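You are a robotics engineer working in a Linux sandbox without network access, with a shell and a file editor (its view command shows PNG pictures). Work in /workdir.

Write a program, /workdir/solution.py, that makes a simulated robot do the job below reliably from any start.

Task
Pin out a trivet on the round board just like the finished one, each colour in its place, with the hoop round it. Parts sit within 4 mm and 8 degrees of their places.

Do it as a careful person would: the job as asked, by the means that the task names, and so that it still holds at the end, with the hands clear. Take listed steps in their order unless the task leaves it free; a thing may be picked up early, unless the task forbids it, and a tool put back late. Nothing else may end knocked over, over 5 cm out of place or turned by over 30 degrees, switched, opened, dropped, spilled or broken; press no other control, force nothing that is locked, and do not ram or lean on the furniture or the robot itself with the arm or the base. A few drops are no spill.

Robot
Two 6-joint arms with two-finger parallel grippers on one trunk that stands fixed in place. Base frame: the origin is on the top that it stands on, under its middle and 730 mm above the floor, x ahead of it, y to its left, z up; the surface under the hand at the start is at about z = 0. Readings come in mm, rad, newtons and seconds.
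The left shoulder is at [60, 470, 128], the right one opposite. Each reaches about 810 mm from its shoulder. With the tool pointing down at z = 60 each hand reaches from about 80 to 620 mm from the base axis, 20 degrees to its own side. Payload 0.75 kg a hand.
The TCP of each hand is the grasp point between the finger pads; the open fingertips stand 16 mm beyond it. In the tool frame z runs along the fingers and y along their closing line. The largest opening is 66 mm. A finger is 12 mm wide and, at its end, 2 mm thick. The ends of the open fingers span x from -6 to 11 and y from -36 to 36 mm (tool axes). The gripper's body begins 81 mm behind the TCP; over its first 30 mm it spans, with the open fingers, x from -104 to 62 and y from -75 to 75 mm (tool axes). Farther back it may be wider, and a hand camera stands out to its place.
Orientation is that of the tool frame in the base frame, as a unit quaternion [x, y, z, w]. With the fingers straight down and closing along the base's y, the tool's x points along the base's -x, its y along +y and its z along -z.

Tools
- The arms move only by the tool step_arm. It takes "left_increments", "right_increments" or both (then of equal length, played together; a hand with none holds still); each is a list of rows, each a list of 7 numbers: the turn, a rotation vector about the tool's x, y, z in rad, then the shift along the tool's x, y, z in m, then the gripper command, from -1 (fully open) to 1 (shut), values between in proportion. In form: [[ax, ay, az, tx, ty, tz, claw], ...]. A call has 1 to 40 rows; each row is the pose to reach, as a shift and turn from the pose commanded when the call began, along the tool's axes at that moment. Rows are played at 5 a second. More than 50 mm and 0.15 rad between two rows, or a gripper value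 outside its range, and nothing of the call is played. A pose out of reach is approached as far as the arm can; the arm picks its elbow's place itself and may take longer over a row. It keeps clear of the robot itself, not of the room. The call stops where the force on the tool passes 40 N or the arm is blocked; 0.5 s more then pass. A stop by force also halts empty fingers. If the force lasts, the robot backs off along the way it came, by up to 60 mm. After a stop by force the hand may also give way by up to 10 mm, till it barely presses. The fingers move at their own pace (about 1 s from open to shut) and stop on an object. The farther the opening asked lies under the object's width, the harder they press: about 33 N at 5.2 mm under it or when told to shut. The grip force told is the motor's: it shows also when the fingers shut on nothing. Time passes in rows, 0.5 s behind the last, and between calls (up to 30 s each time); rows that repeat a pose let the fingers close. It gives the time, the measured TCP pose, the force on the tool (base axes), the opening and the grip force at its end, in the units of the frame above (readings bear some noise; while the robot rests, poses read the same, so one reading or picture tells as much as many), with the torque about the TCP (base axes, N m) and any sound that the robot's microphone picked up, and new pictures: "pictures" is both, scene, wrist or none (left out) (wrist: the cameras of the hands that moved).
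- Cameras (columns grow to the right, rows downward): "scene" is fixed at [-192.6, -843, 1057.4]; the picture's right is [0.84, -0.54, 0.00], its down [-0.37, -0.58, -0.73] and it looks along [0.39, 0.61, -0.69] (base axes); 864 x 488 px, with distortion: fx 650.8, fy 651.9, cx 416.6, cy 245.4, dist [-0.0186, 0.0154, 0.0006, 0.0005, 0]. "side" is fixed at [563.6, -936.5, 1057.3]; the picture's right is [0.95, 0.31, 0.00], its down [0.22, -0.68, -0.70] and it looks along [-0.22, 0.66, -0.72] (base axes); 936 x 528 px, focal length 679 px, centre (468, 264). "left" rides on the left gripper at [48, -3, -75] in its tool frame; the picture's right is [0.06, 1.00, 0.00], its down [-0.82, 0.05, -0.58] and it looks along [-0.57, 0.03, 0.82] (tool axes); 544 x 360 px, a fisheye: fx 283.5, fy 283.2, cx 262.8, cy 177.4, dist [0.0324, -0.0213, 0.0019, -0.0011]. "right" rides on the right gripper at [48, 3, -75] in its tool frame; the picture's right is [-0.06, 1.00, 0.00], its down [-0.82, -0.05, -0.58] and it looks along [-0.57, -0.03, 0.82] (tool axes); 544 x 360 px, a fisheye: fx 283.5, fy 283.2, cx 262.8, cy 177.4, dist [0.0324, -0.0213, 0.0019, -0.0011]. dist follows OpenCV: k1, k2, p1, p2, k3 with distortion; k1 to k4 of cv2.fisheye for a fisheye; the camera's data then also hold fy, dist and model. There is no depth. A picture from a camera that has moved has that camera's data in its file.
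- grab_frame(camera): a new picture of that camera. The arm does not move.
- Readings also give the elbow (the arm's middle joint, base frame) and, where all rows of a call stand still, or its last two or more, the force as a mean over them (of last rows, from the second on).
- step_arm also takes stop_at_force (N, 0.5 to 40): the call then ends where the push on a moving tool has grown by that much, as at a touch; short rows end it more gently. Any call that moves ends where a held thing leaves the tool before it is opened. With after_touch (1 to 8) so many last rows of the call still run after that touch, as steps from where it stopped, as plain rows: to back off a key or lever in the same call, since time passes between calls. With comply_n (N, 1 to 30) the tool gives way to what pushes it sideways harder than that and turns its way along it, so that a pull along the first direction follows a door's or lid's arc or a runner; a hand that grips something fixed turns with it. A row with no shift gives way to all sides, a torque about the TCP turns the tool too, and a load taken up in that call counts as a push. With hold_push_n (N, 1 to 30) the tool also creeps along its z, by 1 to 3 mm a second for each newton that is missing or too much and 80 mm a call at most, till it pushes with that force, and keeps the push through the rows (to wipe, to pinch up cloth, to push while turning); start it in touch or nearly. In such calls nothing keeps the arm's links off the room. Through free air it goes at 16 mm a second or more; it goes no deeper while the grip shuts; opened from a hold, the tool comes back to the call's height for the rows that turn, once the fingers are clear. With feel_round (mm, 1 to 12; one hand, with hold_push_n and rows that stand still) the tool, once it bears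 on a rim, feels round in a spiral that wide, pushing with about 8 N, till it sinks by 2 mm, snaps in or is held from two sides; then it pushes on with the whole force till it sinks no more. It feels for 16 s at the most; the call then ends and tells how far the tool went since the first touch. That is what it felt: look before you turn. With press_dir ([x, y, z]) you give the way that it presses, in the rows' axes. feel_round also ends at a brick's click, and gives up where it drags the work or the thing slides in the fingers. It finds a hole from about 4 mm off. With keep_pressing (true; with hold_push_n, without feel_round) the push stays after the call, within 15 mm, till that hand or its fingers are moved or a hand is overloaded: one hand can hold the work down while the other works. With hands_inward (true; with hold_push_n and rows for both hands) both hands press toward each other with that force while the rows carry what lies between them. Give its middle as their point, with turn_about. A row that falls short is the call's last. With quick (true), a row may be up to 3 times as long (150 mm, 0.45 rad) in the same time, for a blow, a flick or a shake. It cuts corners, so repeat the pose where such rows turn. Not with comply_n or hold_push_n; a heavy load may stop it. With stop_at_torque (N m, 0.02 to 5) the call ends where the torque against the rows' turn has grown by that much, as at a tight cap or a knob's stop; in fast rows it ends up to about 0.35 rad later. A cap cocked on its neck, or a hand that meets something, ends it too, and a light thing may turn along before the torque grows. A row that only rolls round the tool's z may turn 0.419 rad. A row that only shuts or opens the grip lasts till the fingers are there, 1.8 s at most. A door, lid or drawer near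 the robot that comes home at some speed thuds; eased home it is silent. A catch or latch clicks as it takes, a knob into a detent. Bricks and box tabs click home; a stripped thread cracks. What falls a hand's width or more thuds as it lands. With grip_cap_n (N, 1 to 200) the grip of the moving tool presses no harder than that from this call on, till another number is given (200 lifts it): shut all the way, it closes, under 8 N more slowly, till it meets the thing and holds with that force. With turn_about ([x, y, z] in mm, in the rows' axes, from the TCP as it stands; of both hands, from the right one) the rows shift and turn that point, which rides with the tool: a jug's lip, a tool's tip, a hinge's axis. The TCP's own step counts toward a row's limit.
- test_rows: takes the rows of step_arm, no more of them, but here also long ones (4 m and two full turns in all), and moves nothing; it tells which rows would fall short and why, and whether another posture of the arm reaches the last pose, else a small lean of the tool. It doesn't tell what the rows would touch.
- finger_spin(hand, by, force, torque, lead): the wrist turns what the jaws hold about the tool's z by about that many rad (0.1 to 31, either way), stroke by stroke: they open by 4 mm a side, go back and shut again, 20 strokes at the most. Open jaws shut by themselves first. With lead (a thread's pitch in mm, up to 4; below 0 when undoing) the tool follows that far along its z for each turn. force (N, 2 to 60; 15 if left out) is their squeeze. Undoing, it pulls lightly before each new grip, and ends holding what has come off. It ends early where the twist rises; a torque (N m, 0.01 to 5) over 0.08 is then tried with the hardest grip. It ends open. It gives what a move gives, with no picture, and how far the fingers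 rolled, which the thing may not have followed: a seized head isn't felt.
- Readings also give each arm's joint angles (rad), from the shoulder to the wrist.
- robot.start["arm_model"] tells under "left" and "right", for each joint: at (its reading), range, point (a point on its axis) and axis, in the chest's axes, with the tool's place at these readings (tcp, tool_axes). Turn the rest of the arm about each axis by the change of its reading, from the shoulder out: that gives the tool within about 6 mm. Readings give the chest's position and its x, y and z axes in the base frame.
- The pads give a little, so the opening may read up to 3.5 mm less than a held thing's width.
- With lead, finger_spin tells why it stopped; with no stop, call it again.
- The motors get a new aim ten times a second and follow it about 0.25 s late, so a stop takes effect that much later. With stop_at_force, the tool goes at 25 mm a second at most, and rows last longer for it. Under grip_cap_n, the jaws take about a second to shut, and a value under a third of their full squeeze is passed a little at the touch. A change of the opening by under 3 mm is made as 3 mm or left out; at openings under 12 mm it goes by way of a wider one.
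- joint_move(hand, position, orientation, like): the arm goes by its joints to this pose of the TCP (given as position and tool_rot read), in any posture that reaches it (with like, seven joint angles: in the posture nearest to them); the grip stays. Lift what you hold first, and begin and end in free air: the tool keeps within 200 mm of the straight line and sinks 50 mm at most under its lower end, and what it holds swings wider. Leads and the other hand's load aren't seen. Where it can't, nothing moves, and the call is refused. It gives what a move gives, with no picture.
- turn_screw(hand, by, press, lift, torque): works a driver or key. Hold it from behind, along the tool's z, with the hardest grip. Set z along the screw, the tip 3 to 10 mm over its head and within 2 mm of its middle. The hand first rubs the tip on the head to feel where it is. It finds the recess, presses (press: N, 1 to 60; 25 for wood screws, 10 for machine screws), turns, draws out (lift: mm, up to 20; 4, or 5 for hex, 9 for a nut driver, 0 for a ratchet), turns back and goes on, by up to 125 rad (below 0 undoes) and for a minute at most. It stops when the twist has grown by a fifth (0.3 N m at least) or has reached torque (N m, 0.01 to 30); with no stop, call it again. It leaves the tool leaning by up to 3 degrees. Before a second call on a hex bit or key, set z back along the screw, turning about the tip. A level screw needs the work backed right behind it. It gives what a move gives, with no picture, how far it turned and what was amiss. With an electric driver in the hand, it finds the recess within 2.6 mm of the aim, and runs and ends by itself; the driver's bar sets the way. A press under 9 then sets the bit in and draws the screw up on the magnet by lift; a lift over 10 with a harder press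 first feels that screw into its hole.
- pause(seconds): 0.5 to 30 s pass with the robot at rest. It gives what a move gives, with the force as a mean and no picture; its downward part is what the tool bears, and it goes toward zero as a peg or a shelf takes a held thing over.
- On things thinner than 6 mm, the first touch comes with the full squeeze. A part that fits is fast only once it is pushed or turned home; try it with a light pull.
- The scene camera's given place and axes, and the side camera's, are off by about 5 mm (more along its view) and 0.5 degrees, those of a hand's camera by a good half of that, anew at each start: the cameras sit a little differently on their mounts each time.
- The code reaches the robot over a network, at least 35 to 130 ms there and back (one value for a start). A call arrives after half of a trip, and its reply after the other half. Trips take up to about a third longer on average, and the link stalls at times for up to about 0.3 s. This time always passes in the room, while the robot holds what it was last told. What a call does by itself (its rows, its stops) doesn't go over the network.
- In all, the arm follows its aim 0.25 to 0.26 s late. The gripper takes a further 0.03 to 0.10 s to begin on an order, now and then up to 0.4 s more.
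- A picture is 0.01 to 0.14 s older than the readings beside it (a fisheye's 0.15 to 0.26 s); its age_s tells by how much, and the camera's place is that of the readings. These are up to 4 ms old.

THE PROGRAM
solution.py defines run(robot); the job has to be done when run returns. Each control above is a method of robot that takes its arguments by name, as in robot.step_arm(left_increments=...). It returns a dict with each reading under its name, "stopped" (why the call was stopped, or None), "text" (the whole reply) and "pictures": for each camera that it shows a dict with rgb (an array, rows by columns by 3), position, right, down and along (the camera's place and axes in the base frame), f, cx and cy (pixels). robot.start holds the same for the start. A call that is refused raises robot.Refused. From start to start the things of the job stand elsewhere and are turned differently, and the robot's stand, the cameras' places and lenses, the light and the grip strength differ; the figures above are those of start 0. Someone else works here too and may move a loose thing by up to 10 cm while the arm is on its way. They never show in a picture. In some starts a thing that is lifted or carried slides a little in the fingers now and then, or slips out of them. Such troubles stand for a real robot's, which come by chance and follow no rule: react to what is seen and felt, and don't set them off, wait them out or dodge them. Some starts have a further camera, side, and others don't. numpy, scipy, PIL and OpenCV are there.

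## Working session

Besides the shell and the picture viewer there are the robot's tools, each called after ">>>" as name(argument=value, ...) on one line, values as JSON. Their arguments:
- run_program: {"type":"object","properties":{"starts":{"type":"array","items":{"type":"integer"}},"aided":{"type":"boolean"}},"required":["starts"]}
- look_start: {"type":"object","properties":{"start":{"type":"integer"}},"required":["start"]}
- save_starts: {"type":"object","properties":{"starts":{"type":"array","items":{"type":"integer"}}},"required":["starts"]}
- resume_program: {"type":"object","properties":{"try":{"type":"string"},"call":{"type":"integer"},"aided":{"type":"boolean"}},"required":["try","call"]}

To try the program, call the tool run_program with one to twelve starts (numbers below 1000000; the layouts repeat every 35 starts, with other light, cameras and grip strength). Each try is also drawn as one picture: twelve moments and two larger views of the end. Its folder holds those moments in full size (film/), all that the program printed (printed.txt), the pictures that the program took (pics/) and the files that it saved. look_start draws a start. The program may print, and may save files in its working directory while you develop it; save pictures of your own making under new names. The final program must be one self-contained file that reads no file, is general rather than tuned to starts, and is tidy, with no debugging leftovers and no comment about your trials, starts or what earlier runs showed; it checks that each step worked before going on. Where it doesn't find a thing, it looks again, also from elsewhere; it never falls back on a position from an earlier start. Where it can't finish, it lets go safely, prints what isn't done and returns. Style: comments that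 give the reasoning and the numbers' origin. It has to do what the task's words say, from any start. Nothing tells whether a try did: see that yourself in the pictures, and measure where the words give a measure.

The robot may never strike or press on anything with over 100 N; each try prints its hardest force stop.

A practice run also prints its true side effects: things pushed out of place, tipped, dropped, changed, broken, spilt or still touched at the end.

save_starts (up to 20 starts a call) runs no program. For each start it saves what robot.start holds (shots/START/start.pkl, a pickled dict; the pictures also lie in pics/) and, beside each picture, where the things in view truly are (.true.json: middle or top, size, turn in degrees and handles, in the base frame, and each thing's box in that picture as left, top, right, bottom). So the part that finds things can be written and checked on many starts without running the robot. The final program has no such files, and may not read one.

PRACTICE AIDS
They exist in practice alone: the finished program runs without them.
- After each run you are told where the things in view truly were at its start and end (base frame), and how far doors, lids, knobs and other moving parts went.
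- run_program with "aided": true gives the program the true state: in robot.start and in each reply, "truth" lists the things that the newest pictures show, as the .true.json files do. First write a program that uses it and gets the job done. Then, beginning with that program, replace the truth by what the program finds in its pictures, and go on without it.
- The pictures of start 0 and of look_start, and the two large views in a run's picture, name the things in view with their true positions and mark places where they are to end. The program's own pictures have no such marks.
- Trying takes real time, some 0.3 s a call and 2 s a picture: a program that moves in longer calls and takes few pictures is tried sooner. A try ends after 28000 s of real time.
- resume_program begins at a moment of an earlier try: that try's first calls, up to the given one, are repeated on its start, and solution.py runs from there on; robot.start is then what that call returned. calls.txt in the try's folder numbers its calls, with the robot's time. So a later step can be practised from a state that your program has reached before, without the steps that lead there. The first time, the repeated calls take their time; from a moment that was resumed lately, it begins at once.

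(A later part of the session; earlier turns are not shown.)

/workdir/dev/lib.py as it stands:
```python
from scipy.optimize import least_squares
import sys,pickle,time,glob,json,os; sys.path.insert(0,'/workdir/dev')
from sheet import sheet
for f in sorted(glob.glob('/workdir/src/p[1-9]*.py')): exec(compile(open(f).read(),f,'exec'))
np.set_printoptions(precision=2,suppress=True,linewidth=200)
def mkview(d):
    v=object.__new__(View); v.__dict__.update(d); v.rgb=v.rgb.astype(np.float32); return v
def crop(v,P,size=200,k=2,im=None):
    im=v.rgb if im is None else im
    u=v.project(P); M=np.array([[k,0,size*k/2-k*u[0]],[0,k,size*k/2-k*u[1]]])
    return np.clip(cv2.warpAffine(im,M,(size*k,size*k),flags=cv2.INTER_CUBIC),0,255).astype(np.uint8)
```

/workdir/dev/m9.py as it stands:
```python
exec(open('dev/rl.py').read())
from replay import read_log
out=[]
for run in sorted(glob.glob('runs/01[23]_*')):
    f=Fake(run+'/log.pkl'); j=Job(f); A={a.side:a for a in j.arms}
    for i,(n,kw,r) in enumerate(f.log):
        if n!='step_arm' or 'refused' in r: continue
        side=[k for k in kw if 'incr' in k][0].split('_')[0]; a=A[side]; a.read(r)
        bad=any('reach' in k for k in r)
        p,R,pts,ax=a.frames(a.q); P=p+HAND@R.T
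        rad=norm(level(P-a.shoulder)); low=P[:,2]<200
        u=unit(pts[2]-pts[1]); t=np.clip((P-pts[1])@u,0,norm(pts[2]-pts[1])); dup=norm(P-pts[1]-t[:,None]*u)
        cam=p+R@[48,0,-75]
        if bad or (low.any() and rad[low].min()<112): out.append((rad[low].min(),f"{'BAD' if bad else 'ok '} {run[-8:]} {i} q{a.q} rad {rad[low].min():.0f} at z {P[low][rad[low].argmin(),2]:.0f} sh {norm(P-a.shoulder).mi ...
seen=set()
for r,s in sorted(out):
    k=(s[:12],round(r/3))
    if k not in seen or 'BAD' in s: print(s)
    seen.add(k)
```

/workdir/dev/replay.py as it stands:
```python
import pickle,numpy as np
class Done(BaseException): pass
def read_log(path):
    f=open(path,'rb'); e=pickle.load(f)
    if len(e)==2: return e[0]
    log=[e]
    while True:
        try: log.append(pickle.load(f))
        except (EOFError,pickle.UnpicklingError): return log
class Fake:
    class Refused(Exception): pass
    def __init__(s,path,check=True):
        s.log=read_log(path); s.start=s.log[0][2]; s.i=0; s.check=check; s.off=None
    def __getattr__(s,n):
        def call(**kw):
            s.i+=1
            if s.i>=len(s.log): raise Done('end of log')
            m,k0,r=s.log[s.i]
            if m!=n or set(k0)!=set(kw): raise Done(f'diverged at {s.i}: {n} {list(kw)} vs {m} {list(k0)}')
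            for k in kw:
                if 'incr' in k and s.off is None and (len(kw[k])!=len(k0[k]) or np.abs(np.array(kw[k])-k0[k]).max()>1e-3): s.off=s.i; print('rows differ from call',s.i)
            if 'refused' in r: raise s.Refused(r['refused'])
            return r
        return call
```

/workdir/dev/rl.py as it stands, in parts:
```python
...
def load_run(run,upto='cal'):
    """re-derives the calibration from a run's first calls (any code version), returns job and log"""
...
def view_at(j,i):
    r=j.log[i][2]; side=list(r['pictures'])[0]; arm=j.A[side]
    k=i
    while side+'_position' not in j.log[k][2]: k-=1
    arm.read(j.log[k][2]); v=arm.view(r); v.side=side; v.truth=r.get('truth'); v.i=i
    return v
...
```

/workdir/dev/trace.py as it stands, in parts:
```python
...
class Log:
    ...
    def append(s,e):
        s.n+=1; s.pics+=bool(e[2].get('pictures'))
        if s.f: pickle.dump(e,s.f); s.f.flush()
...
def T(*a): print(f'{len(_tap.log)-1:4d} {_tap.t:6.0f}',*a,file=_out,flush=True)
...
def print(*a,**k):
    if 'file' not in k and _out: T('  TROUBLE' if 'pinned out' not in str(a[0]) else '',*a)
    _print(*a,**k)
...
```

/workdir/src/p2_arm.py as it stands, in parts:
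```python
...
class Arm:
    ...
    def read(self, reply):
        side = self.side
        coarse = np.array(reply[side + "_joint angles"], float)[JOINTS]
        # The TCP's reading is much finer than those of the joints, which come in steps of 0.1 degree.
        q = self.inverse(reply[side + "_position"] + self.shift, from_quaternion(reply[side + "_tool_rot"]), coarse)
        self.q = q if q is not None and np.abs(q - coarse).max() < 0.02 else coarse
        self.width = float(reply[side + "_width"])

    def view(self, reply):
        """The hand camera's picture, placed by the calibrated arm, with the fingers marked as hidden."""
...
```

```bash
cd /workdir && cat > dev/m16.py <<'E'
exec(open('dev/col.py').read().split("if __name__")[0])
exec("from replay"+open('dev/rl.py').read().split("from replay")[1])
def fing(v,g):
    raw=cv2.GaussianBlur(v.rgb/g,(0,0),1); fi=raw[cv2.erode(v.hidden,np.ones((15,15),np.uint8))>0]; fi=fi[fi.sum(1)<250]
    m=fi.mean(0); return np.r_[np.log(np.median((fi+1)/(fi[:,1:2]+1),0))[[0,2]],np.log(m/m[1])[[0,2]]]
out=[]
for run in sorted({d['run'] for d in D}):
    j=load_run(run); S={}; C={'left':[],'right':[]}
    for s,a in j.A.items(): a.read(j.log[0][2]); S[s]=fing(a.view(j.log[0][2]),a.gains)
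    for i in range(6,21):
        P=j.log[i][2].get('pictures') or {}
        if 'left' in P or 'right' in P: v=view_at(j,i); C[v.side].append(fing(v,j.A[v.side].gains))
    cache={}
    for d in D:
        if d['run']==run and d['kind']=='rosette' and d['colour'] in('black','cream'):
            if d['i'] not in cache: v=view_at(j,d['i']); cache[d['i']]=(v.side,fing(v,j.A[v.side].gains))
            s,f=cache[d['i']]; lg=np.log(j.A[s].gains); lg=(lg-lg[1])[[0,2]]
            out.append(np.r_[d['colour']=='black',d['f'][:2],d['f'][:2]-lg,f,S[s],np.median(C[s],0)])
O=np.array(out); O=O[np.isfinite(O).all(1)]
for b in (1,0):
    A=O[O[:,0]==b]; print('black' if b else 'cream')
    for n,e in [('now',A[:,1:3]),('raw',A[:,3:5]),('view',A[:,3:5]-A[:,5:7]),('view mean',A[:,3:5]-A[:,7:9]),('start',A[:,3:5]-A[:,9:11]),('start mean',A[:,3:5]-A[:,11:13]),('cal',A[:,3:5]-A[:,13:15]),('cal mean',A[:,3:5]-A[:,15:17])]:
        print(f'{n:11}',(100*e.mean(0)).round(1),'sd',(100*e.std(0)).round(1),'range',(100*np.percentile(e-e.mean(0),[.5,99.5],axis=0)).T.round(0).ravel())
E
python dev/m16.py
```

```text
black
now         [ 9.  -4.2] sd [3.9 2.5] range [-6. 14. -6.  9.]
raw         [10.7 -9.9] sd [5.2 5.6] range [-10.  12. -14.  11.]
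view        [ 6.1 -4.4] sd [2.4 2.3] range [-6.  8. -5.  6.]
view mean   [ 5.8 -4.2] sd [2.5 2.4] range [-7.  7. -6.  8.]
start       [ 6.8 -4.9] sd [2.4 2.2] range [-5.  8. -5.  5.]
start mean  [ 6.5 -4.7] sd [2.4 2.3] range [-6.  8. -5.  6.]
cal         [ 6.  -4.4] sd [2.2 2.2] range [-5.  7. -5.  6.]
cal mean    [ 5.4 -4.1] sd [2.2 2.3] range [-6.  6. -5.  7.]
cream
now         [  8.1 -17.3] sd [3.2 3. ] range [-10.   8.  -6.  10.]
raw         [  9.8 -23.1] sd [4.4 5.2] range [-10.  10. -12.  14.]
view        [  5.3 -17.6] sd [3.6 2.8] range [-13.   6.  -6.  11.]
view mean   [  5.1 -17.4] sd [3.7 3. ] range [-14.   6.  -5.  11.]
start       [  6. -18.] sd [3.5 2.8] range [-12.   5.  -4.  11.]
start mean  [  5.9 -17.9] sd [3.6 2.8] range [-12.   6.  -5.  11.]
cal         [  5.2 -17.6] sd [3.6 2.8] range [-13.   5.  -5.  11.]
cal mean    [  4.6 -17.3] sd [3.7 2.9] range [-14.   6.  -5.  11.]
```

```bash
cd /workdir && grep -v "notice\|settle\|shift" runs/014_start543/trace.txt | cut -c1-180 | awk '$1>735 && $1<850'
```

```text
 737   2510    load [ 2.5  0.1 14.2] [ 6.6 -0.4] m0.89 sw-0.3 w54.8 new at [179.   82.    2.9] t1 [true red [181.0, 80.0, 3.0] t0]
 739   2514    load [ 2.5  0.1 14.2] [ 6.6 -0.4] m0.89 sw-0.3 w54.8 same at [180.6  81.7  25.6] t3 [true red [183.0, 80.0, 26.0] t3]
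 740   2516   SETDOWN [179.   79.8   5.5]
 744   2526   inspect [179.   79.8   3. ] -> red rosette [177.9  79.    2.9] t0 m0.89 [true red [180.0, 78.0, 3.0] t0]
 744   2526   grasp left hold [ 3.   0.  14.3] tilt 6 turn -6 INDIRECT
 752   2542    load [ 2.5  0.1 15.5] [ 6.8 -0.4] m0.87 sw-0.4 w54.8 new at [179.7  80.2   3.1] t1 [true red [181.0, 78.0, 3.0] t0]
 754   2547    load [ 2.5  0.1 15.5] [ 6.8 -0.4] m0.87 sw-0.4 w54.8 same at [179.4  82.6  27.2] t3 [true red [181.0, 81.0, 27.0] t3]
 756   2550   SETDOWN [181.1  79.    5. ]
 760   2559   inspect [181.1  79.    3. ] -> red rosette [180.9  77.4   2.8] t0 m0.89 [true red [183.0, 76.0, 3.0] t0]
 760   2559   grasp left hold [ 3.   0.  14.3] tilt 6 turn 6 INDIRECT
 765   2572    load [ 1.8  0.1 14.2] [ 6.  -0.2] m0.88 sw-0.7 w54.8 new at [180.   78.8   3.7] t0 [true red [182.0, 77.0, 4.0] t0]
 767   2577    load [ 1.8  0.1 14.2] [ 6.  -0.2] m0.88 sw-0.7 w54.8 same at [180.1  77.9  27. ] t2 [true red [182.0, 76.0, 27.0] t3]
 771   2582   SETDOWN [180.   80.4   3.3]
 775   2592   inspect [180.   80.4   3. ] -> red rosette [179.3  79.3   2.9] t0 m0.89 [true red [182.0, 78.0, 3.0] t0]
 775   2592   grasp left hold [ 3.   0.  14.3] tilt 6 turn 0 INDIRECT
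 780   2605    load [ 3.3  0.1 14.3] [ 6.5 -0.2] m0.88 sw-0.3 w54.8 new at [179.5  79.2   2.9] t0 [true red [181.0, 77.0, 3.0] t0]
 782   2609    load [ 3.3  0.1 14.3] [ 6.5 -0.2] m0.88 sw-0.3 w54.8 same at [180.7  79.7  25.5] t3 [true red [183.0, 78.0, 26.0] t3]
 786   2615   SETDOWN [180.6  78.2   6.4]
 790   2624   inspect [180.6  78.2   3. ] -> red rosette [179.8  77.5   2.9] t0 m0.90 [true red [182.0, 77.0, 3.0] t0]
 790   2624   grasp left hold [ 3.   0.  14.3] tilt 6 turn -3 INDIRECT
 796   2638    load [ 3.8  0.  13.9] [ 6.6 -0.3] m0.86 sw-0.0 w54.8 new at [179.9  78.1   2.5] t1 [true red [182.0, 76.0, 3.0] t0]
 798   2642    load [ 3.8  0.  13.9] [ 6.6 -0.3] m0.86 sw-0.0 w54.8 same at [180.1  80.2  26.7] t3 [true red [182.0, 79.0, 27.0] t3]
 800   2646   SETDOWN [180.5  78.6   5.7]
 804   2655   inspect [180.5  78.6   3. ] -> red rosette [179.6  78.4   2.9] t0 m0.90 [true red [182.0, 77.0, 3.0] t0]
 804   2655   grasp left hold [ 3.   0.  14.3] tilt 6 turn -1 INDIRECT
 808   2666    load [ 3.1  0.1 14.8] [ 6.9 -0.6] m0.87 sw-0.1 w54.8 new at [181.9  79.4   2.7] t1 [true red [184.0, 78.0, 3.0] t0]
 810   2671    load [ 3.1  0.1 14.8] [ 6.9 -0.6] m0.87 sw-0.1 w54.8 same at [179.7  80.6  27. ] t3 [true red [181.0, 79.0, 28.0] t3]
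 811   2673   SETDOWN [178.5  78.8   5.6]
 813   2677 FAILED red rosette [true black [280.0, 68.0, 21.0] t0]
 813   2677 FILL black rosette [278.   12.4  21. ]
 816   2695   inspect [275.9  56.4  21. ] -> black rosette [277.6  68.1  26.9] t7 m0.53 [true black [280.0, 69.0, 26.0] t0]
 816   2695   TROUBLE Trying again for the black rosette: no hand can get at the black rosette.
 819   2715   inspect [277.6  68.1  26.9] -> black rosette [278.2  70.1  27. ] t8 m0.58 [true black [280.0, 69.0, 26.0] t0]
 819   2715   TROUBLE Trying again for the black rosette: no hand can get at the black rosette.
 821   2725   inspect [278.5  69.7  29.4] -> black rosette [278.5  69.5  29. ] t9 m0.57 [true black [280.0, 69.0, 26.0] t0]
 821   2725   TROUBLE Trying again for the black rosette: no hand can get at the black rosette.
 823   2734   inspect [278.5  69.5  29. ] -> black rosette [278.7  69.5  30.5] t11 m0.55 [true black [280.0, 69.0, 26.0] t0]
 823   2734   grasp left hold [ 3.   0.  14.3] tilt 0 turn 72 INDIRECT
 832   2753   TROUBLE Trying again for the black rosette: the black rosette is not in the fingers.
 836   2766   inspect [271.7  68.6  21. ] -> black rosette [278.4  69.3  30.3] t12 m0.59 [true black [280.0, 69.0, 26.0] t0]
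 836   2766   grasp left hold [ 3.   0.  14.3] tilt 6 turn -100 INDIRECT
 841   2782   TROUBLE Trying again for the black rosette: the black rosette is not in the fingers.
 846   2807   inspect [282.1  58.   21. ] -> black rosette [274.8  75.1  42.6] t37 m0.60 [true black [278.0, 74.0, 39.0] t31]
 846   2807   grasp left hold [ 3.   0.  11.5] tilt -0 turn -6 INDIRECT
```

```bash
cd /workdir && for r in 526 532 547; do echo == $r; grep -B7 -A7 "TROUBLE" runs/014_start$r/trace.txt | grep -v "notice\|shift" | cut -c1-250 | head -40; done; grep -c "insert False\|INDIRECT" runs/014*/trace.txt | tr '\n' ' '
```

```text
== 526
 300    777 DONE cream bead [true cream [242.0, -25.0, 26.0] t0]
 300    777 FILL green bead [322.4 -23.   25.5]
 302    790   inspect [  65.1 -339.1    9.5] -> green bead [  63.5 -339.3    7.7] t0 m0.94 [true green [58.0, -339.0, 8.0] t0]
 302    790   grasp right hold [ 3.  0. 11.] tilt -12 turn 5 direct
 303    793    STOP None [('right hand out of reach, approached as far as the arm can', "row 10 (row 10: the arm would meet the robot's body; short by 1.0 mm and 0.052 rad)")]
 303    793   TROUBLE Trying again for the green bead: the right arm was stopped: it fell short.
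 308    819   inspect [  63.5 -339.3    7.7] -> green bead [  63.5 -339.5    7.7] t0 m0.96 [true green [58.0, -339.0, 8.0] t0]
 308    819   grasp right hold [ 3.  0. 11.] tilt -12 turn 3 direct
 309    823    STOP None [('right hand out of reach, approached as far as the arm can', "row 10 (row 10: the arm would meet the robot's body; short by 2.0 mm and 0.07 rad)")]
 309    823   TROUBLE Trying again for the green bead: the right arm was stopped: it fell short.
 314    848   inspect [  63.5 -339.5    7.7] -> green bead [  63.4 -339.3    7.7] t0 m0.96 [true green [58.0, -339.0, 8.0] t0]
 314    848   grasp right hold [ 3.  0. 11.] tilt -12 turn 3 direct
 315    853    STOP None [('right hand out of reach, approached as far as the arm can', "row 10 (row 10: the arm would meet the robot's body; short by 1.0 mm and 0.07 rad)")]
 315    853   TROUBLE Trying again for the green bead: the right arm was stopped: it fell short.
 320    879   inspect [  63.4 -339.3    7.7] -> green bead [  63.7 -339.4    7.7] t0 m0.94 [true green [58.0, -339.0, 8.0] t0]
 320    879   grasp right hold [ 3.   0.  14.5] tilt -24 turn -20 direct
 322    890    settle True 1 [-0.3  0.4  0.1]
 324    893    settle True 1 [-0.1  1.1  0.1]
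 325    895    load [ 4.5 -0.3 15. ] [-26.4   0.2] m0.99 sw0.1 w17.6 new at [  63.6 -339.8    7.9] t3 [true green [58.0, -338.0, 8.0] t0]
== 532
 316    767   inspect [ 424.1 -252.4    5.9] -> striped hoop [ 425.5 -253.     7.1] t0 m0.84 [true striped [427.0, -243.0, 8.0] t0]
 316    767   grasp right hold [ 3.  89.5 14. ] tilt 0 turn -18 direct
 318    774    settle True 1 [ 0.9 -0.4 -0.3]
 320    777    settle True 1 [-0.6 -0.2  0.3]
 321    780    load [ 4.9 89.  14.4] [ 0.4 -0.1] m0.72 sw-0.2 w4.7 new at [ 423.6 -253.5    6.1] t1 [true striped [425.0, -244.0, 8.0] t0]
 323    784    STOP stopped in row 5 (right hand): the held thing left the tool; the commanded pose is now the measured one []
 323    784   TROUBLE Trying again for the striped hoop: the right arm was stopped: stopped in row 5 (right hand): the held thing left the tool; the commanded pose is now the measured one.
 329    800   inspect [ 423.8 -251.4    7.5] -> striped hoop [ 428.1 -260.5    7.1] t0 m0.82 [true striped [430.0, -250.0, 8.0] t0]
 329    800   grasp right hold [ 3.  89.5 14. ] tilt 0 turn -14 direct
 330    807    settle True 0 [ 0.6 -0.9  1.8]
 332    810    settle True 1 [ 0.2  0.5 -0.4]
 333    812    load [ 3.6 89.1 13.5] [-0.1 -0. ] m0.70 sw-0.2 w4.7 new at [ 427.5 -259.9    5.6] t0 [true striped [429.0, -251.0, 8.0] t0]
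== 547
 226    704    load [ 3.1 -0.4 11.3] [ 7.5 -0. ] m0.91 sw-0.3 w54.7 new at [306.2 300.3  25.1] t1 [true red [310.0, 300.0, 25.0] t0]
 228    711    load [ 3.1 -0.4 11.3] [ 7.5 -0. ] m0.91 sw-0.3 w54.7 same at [324.5  12.7  52.2] t2 [true red [329.0, 12.0, 52.0] t3]
 230    713    load [ 3.1 -0.4 11.3] [ 7.5 -0. ] m0.91 sw-0.3 w54.7 same at [326.9  11.9  44.4] t1 [true red [331.0, 11.0, 44.0] t3]
 238    722    settle False 8 [ 0.7 -0.8  0.9]
 242    729    settle False 2 [ 0.3 -3.3  1.2]
 243    729   TROUBLE Trying again for the red rosette: the red rosette does not show in the fingers.
 246    736    ARRIVE OFF [-0.2  2.5 -3.7]
 248    752   inspect [326.    8.6  21. ] -> red rosette [325.7  12.   21.1] t0 m0.86 [true red [329.0, 11.0, 21.0] t0]
 248    752 DONE red rosette [true red [329.0, 11.0, 21.0] t0]
 248    752 FILL cream bead [351.4  40.8  25.5]
runs/014_start526/trace.txt:0 runs/014_start527/trace.txt:0 runs/014_start528/trace.txt:0 runs/014_start530/trace.txt:1 runs/014_start532/trace.txt:0 runs/014_start536/trace.txt:0 runs/014_start539/trace.txt:0 runs/014_start540/trace.txt:0 runs/014_start541/trace.txt:0 runs/014_start543/trace.txt:16 runs/014_start544/trace.txt:0 runs/014_start547/trace.txt:0 
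```

```bash
cd /workdir && sed -i 's/runs\/01\[23\]_\*/runs\/014_*/' dev/m9.py && python dev/m9.py | cut -c1-170 | head -14;  grep -v "settle\|shift\|load\|shows" runs/014_start547/trace.txt | cut -c1-250 | awk '$2<230 || ($1<230 && $1>5)' | grep -v "^ *[0-9]* *[0-9]* *notice $" | head -70
```

```text
ok  start544 294 q[ 0.26 -0.59  2.75  0.1   0.91 -0.02] rad 73 at z 149 sh 74 upper 74 cam r93 z115
ok  start544 292 q[ 0.25 -0.67  2.66  0.1   1.09 -0.02] rad 75 at z 184 sh 78 upper 78 cam r94 z150
ok  start544 298 q[ 0.25 -0.49  2.73  0.1   0.91 -0.02] rad 81 at z 102 sh 81 upper 81 cam r98 z110
BAD start526 315 q[ 1.21 -0.43  2.53  0.11  1.28 -1.85] rad 81 at z 131 sh 81 upper 81 cam r171 z146
BAD start526 303 q[ 1.23 -0.43  2.53  0.11  1.28 -1.82] rad 82 at z 129 sh 82 upper 82 cam r171 z146
BAD start526 309 q[ 1.22 -0.42  2.53  0.11  1.28 -1.83] rad 82 at z 131 sh 83 upper 83 cam r172 z145
ok  start526 322 q[ 1.4  -0.33  2.62  0.07  1.13  0.17] rad 86 at z 126 sh 86 upper 86 cam r108 z128
ok  start544 295 q[ 0.25 -0.35  2.69  0.1   0.91 -0.02] rad 89 at z 97 sh 93 upper 93 cam r107 z103
ok  start544 296 q[ 0.25 -0.33  2.68  0.1   0.91 -0.03] rad 92 at z 95 sh 96 upper 96 cam r110 z101
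ok  start526 326 q[ 1.4  -0.25  2.6   0.07  1.13  0.16] rad 92 at z 120 sh 93 upper 93 cam r114 z121
ok  start526 320 q[ 1.09 -0.33  2.47  0.17  1.33 -2.61] rad 96 at z 197 sh 105 upper 103 cam r209 z135
ok  start541 280 q[ 1.33 -0.48  2.69  0.02  0.85 -0.01] rad 97 at z 148 sh 98 upper 98 cam r116 z113
ok  start544 290 q[ 0.23 -0.5   2.47  0.09  1.36 -0.05] rad 97 at z 184 sh 112 upper 110 cam r114 z189
ok  start528 162 q[ 1.33 -0.52  2.52 -0.42  1.18  1.76] rad 100 at z 190 sh 109 upper 109 cam r175 z158
   5      7 board [265.  60.  18.] stand [486.9  34.  104. ] 12
  12     32 cal left 7 [279.   40.6  18. ] 0.5 [ 0.  -0.   0.1 -1.   0.9  3.3] [ 0.  0. -0.] chi 0.61
  19     62 cal right 6 [276.2  40.6  18. ] 0.2 [-1.3 -0.2  0.4  3.6  1.  -0.3] [ 0.2 -1.3  0.1] chi 0.77
  22     72 sample sbcrbcrcgcgcg [487.8  19.  106. ] 16
  23     78    notice gB[289,-102,11]0.93 cB[350,-77,11]0.87 sH[403,-306,7]0.78
  24     82    notice gB[99,-283,10]0.95 gB[52,-150,10]0.90 sH[404,-306,5]0.80
  26     93    notice gB[100,-279,11]0.96 gB[54,-143,11]0.97
  27    100    notice gB[101,-277,11]0.97 gB[54,-141,11]0.97 cB[96,-60,11]0.97 sH[406,-302,6]0.87
  28    104    notice gB[288,-98,11]0.97 gB[54,-146,11]0.96 cB[351,-70,10]0.95 cB[474,-150,11]0.97 cB[96,-66,12]0.96 sH[405,-305,8]0.87
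  29    108    notice cB[477,-151,10]0.98 gB[291,-98,11]0.97 cB[353,-72,10]0.96 sH[404,-306,9]0.83
  30    112    notice gB[291,-94,11]0.97 cB[478,-148,11]0.94 cB[354,-67,10]0.97 cB[97,-61,10]0.96
  31    115    notice gB[55,-140,10]0.98 cB[353,-65,11]0.98 gB[290,-92,11]0.97 cB[97,-58,10]0.96
  33    128    notice cB[97,-55,12]0.96 rR[221,257,20]0.96 bR[312,212,20]0.96 rR[311,302,20]0.96 cR[402,258,21]0.93
  34    131    notice gB[290,-86,11]0.84 cB[354,-63,11]0.75 bR[308,212,20]0.94 rR[308,302,20]0.95 rR[218,257,21]0.95
  35    136    notice gB[294,-85,11]0.72
  36    140    notice bR[307,209,18]0.93 sR[395,345,22]0.78 cR[395,257,23]0.93
  37    144    notice bR[308,211,19]0.99 rR[218,256,21]0.94 rR[307,301,20]0.97 cR[218,346,21]0.89 cR[397,346,21]0.81?FALSE bR[307,390,19]0.88
  38    149    notice cR[222,347,19]0.89 bR[311,391,19]0.92
  38    149 FILL striped rosette [276.2  40.6  21. ]
  39    154    notice cB[98,-56,11]0.97 gB[290,-89,12]0.97 cB[353,-64,11]0.84 cR[399,260,19]0.88
  40    157    notice cB[98,-56,10]0.95 cB[354,-64,11]0.98 gB[59,-136,12]0.98 sH[406,-306,6]0.91
  41    161    notice gB[290,-90,12]0.99 cB[353,-64,11]0.85
  42    165    notice cB[99,-54,11]0.86 bR[308,212,20]0.93 rR[307,301,21]0.95
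  43    168    notice rR[219,256,21]0.94 rR[309,301,20]0.96 bR[309,391,20]0.94 cR[400,347,20]0.81?FALSE
  45    177    notice cB[476,-152,11]0.97 cB[352,-71,10]1.00 cB[98,-65,12]0.97 sH[405,-306,8]0.80
  46    180    notice gB[101,-279,11]0.97 gB[290,-94,11]0.95 gB[54,-143,11]0.97 cB[352,-67,10]0.96 sH[407,-304,7]0.89
  48    190    notice cB[356,-60,11]0.98
  49    197    notice cB[96,-57,11]0.96 rR[222,257,20]0.95 rR[311,302,20]1.00 bR[312,212,20]0.91
  50    202    notice bR[309,210,19]0.96 rR[219,255,21]0.95 rR[308,300,21]0.97 bR[308,389,20]0.93
  51    205    notice bR[310,210,19]0.97 rR[220,255,20]0.97 rR[309,300,20]0.98 cR[219,345,22]0.78 bR[309,390,20]0.89 cR[400,256,20]0.93 cR[399,345,20]0.83?FALSE
  53    213    notice cB[477,-151,10]0.98 cB[354,-72,10]0.95
  54    220    notice gB[100,-276,11]0.97 gB[53,-140,11]0.98 cB[95,-58,11]0.96
  57    238    notice rR[313,300,20]0.97 bR[312,390,20]0.97 cR[222,345,21]0.89
  59    246    notice gB[286,-102,11]0.94 sH[403,-306,7]0.88
  60    249    notice gB[99,-283,11]0.99 gB[53,-148,10]0.85 sH[404,-306,6]0.74
  61    254    notice cB[475,-156,11]0.98 cB[352,-76,14]0.86 sH[406,-306,2]0.81
  62    264    notice gB[51,-140,10]0.86 sH[404,-300,4]0.89
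  64    274    notice gB[292,-93,10]0.98 gB[105,-276,11]0.96 gB[59,-140,11]0.96 bR[306,216,21]0.95
  65    276    notice gB[106,-275,12]1.00 gB[59,-141,11]0.97 cB[100,-59,11]1.00
  67    290    notice cB[354,-65,10]0.96 cB[477,-145,10]1.00 bR[305,215,22]0.92 rR[216,263,20]0.87 cR[213,356,18]0.88 sH[407,-305,5]0.97
  69    304    notice cB[477,-148,9]0.93 gB[291,-95,11]0.96 gB[103,-279,11]0.98 cB[98,-62,11]0.94
  70    310    notice cB[97,-57,11]0.94 gB[55,-139,11]0.99 bR[307,218,21]0.88 rR[217,263,21]0.89
  72    322    notice cB[353,-62,13]0.73 rR[220,258,20]0.95 bR[310,213,20]0.89 rR[311,303,19]0.96 cR[220,348,19]0.79 cR[401,258,20]0.91
  74    334    notice cB[478,-150,10]0.98 gB[105,-280,11]0.97 cB[355,-71,11]0.97
  76    344    notice bR[307,213,20]0.93 rR[306,302,22]0.91 bR[306,389,24]0.89 cR[396,259,20]0.90 cR[215,349,18]0.82
  78    357    notice gB[102,-277,11]0.99 gB[55,-141,11]0.97 gB[289,-94,11]0.96 cB[97,-59,11]0.96
  80    370    notice bR[312,212,19]0.97 rR[222,257,20]0.96 rR[311,302,19]0.96
  82    380    notice cB[479,-151,11]0.97
  86    401    notice sH[404,-305,6]0.85
  88    410    notice rR[308,301,20]0.96 cR[218,346,23]0.88 bR[307,390,22]0.79
  90    419    notice gB[104,-285,11]0.92 cB[475,-157,11]0.99 sH[404,-306,6]0.79
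  92    427    notice sR[395,346,21]0.81 bR[306,389,22]0.73
  93    433    notice sR[393,346,21]0.73 bR[307,211,21]0.86
  94    436    notice sR[394,345,23]0.73 bR[306,212,22]0.90
  94    436   inspect [395.5 346.3  20.8] -> striped rosette [394.4 345.3  25. ] t0 m0.72 [true striped [398.0, 344.0, 25.0] t0]
  94    436   grasp left hold [ 3.   0.  11.5] tilt 6 turn -0 direct
 110    468   insert True
 113    474 DONE striped rosette [true striped [280.0, 40.0, 21.0] t0]
 113    474 FILL black rosette [325.6  69.3  21. ]
 114    477    notice bR[307,212,23]0.83 rR[307,301,23]0.87
 115    480    notice bR[306,213,23]0.76 rR[306,302,23]0.91
 115    480   inspect [305.6 211.7  21.5] -> black rosette [306. 213.  25.] t0 m0.80 [true black [310.0, 212.0, 25.0] t0]
 115    480   grasp left hold [ 3.   0.  11.5] tilt 6 turn -1 direct
 130    507   insert True
 133    512 DONE black rosette [true black [330.0, 68.0, 21.0] t0]
 133    512 FILL cream rosette [276.   97.7  21. ]
 135    520    notice bR[303,394,18]0.80
 135    520   inspect [396.5 259.   19.8] -> cream rosette [394.  257.4  25.1] t0 m0.79 [true cream [398.0, 256.0, 25.0] t0]
 135    520   grasp left hold [ 3.   0.  11.5] tilt 6 turn -1 direct
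 155    552   insert True
```

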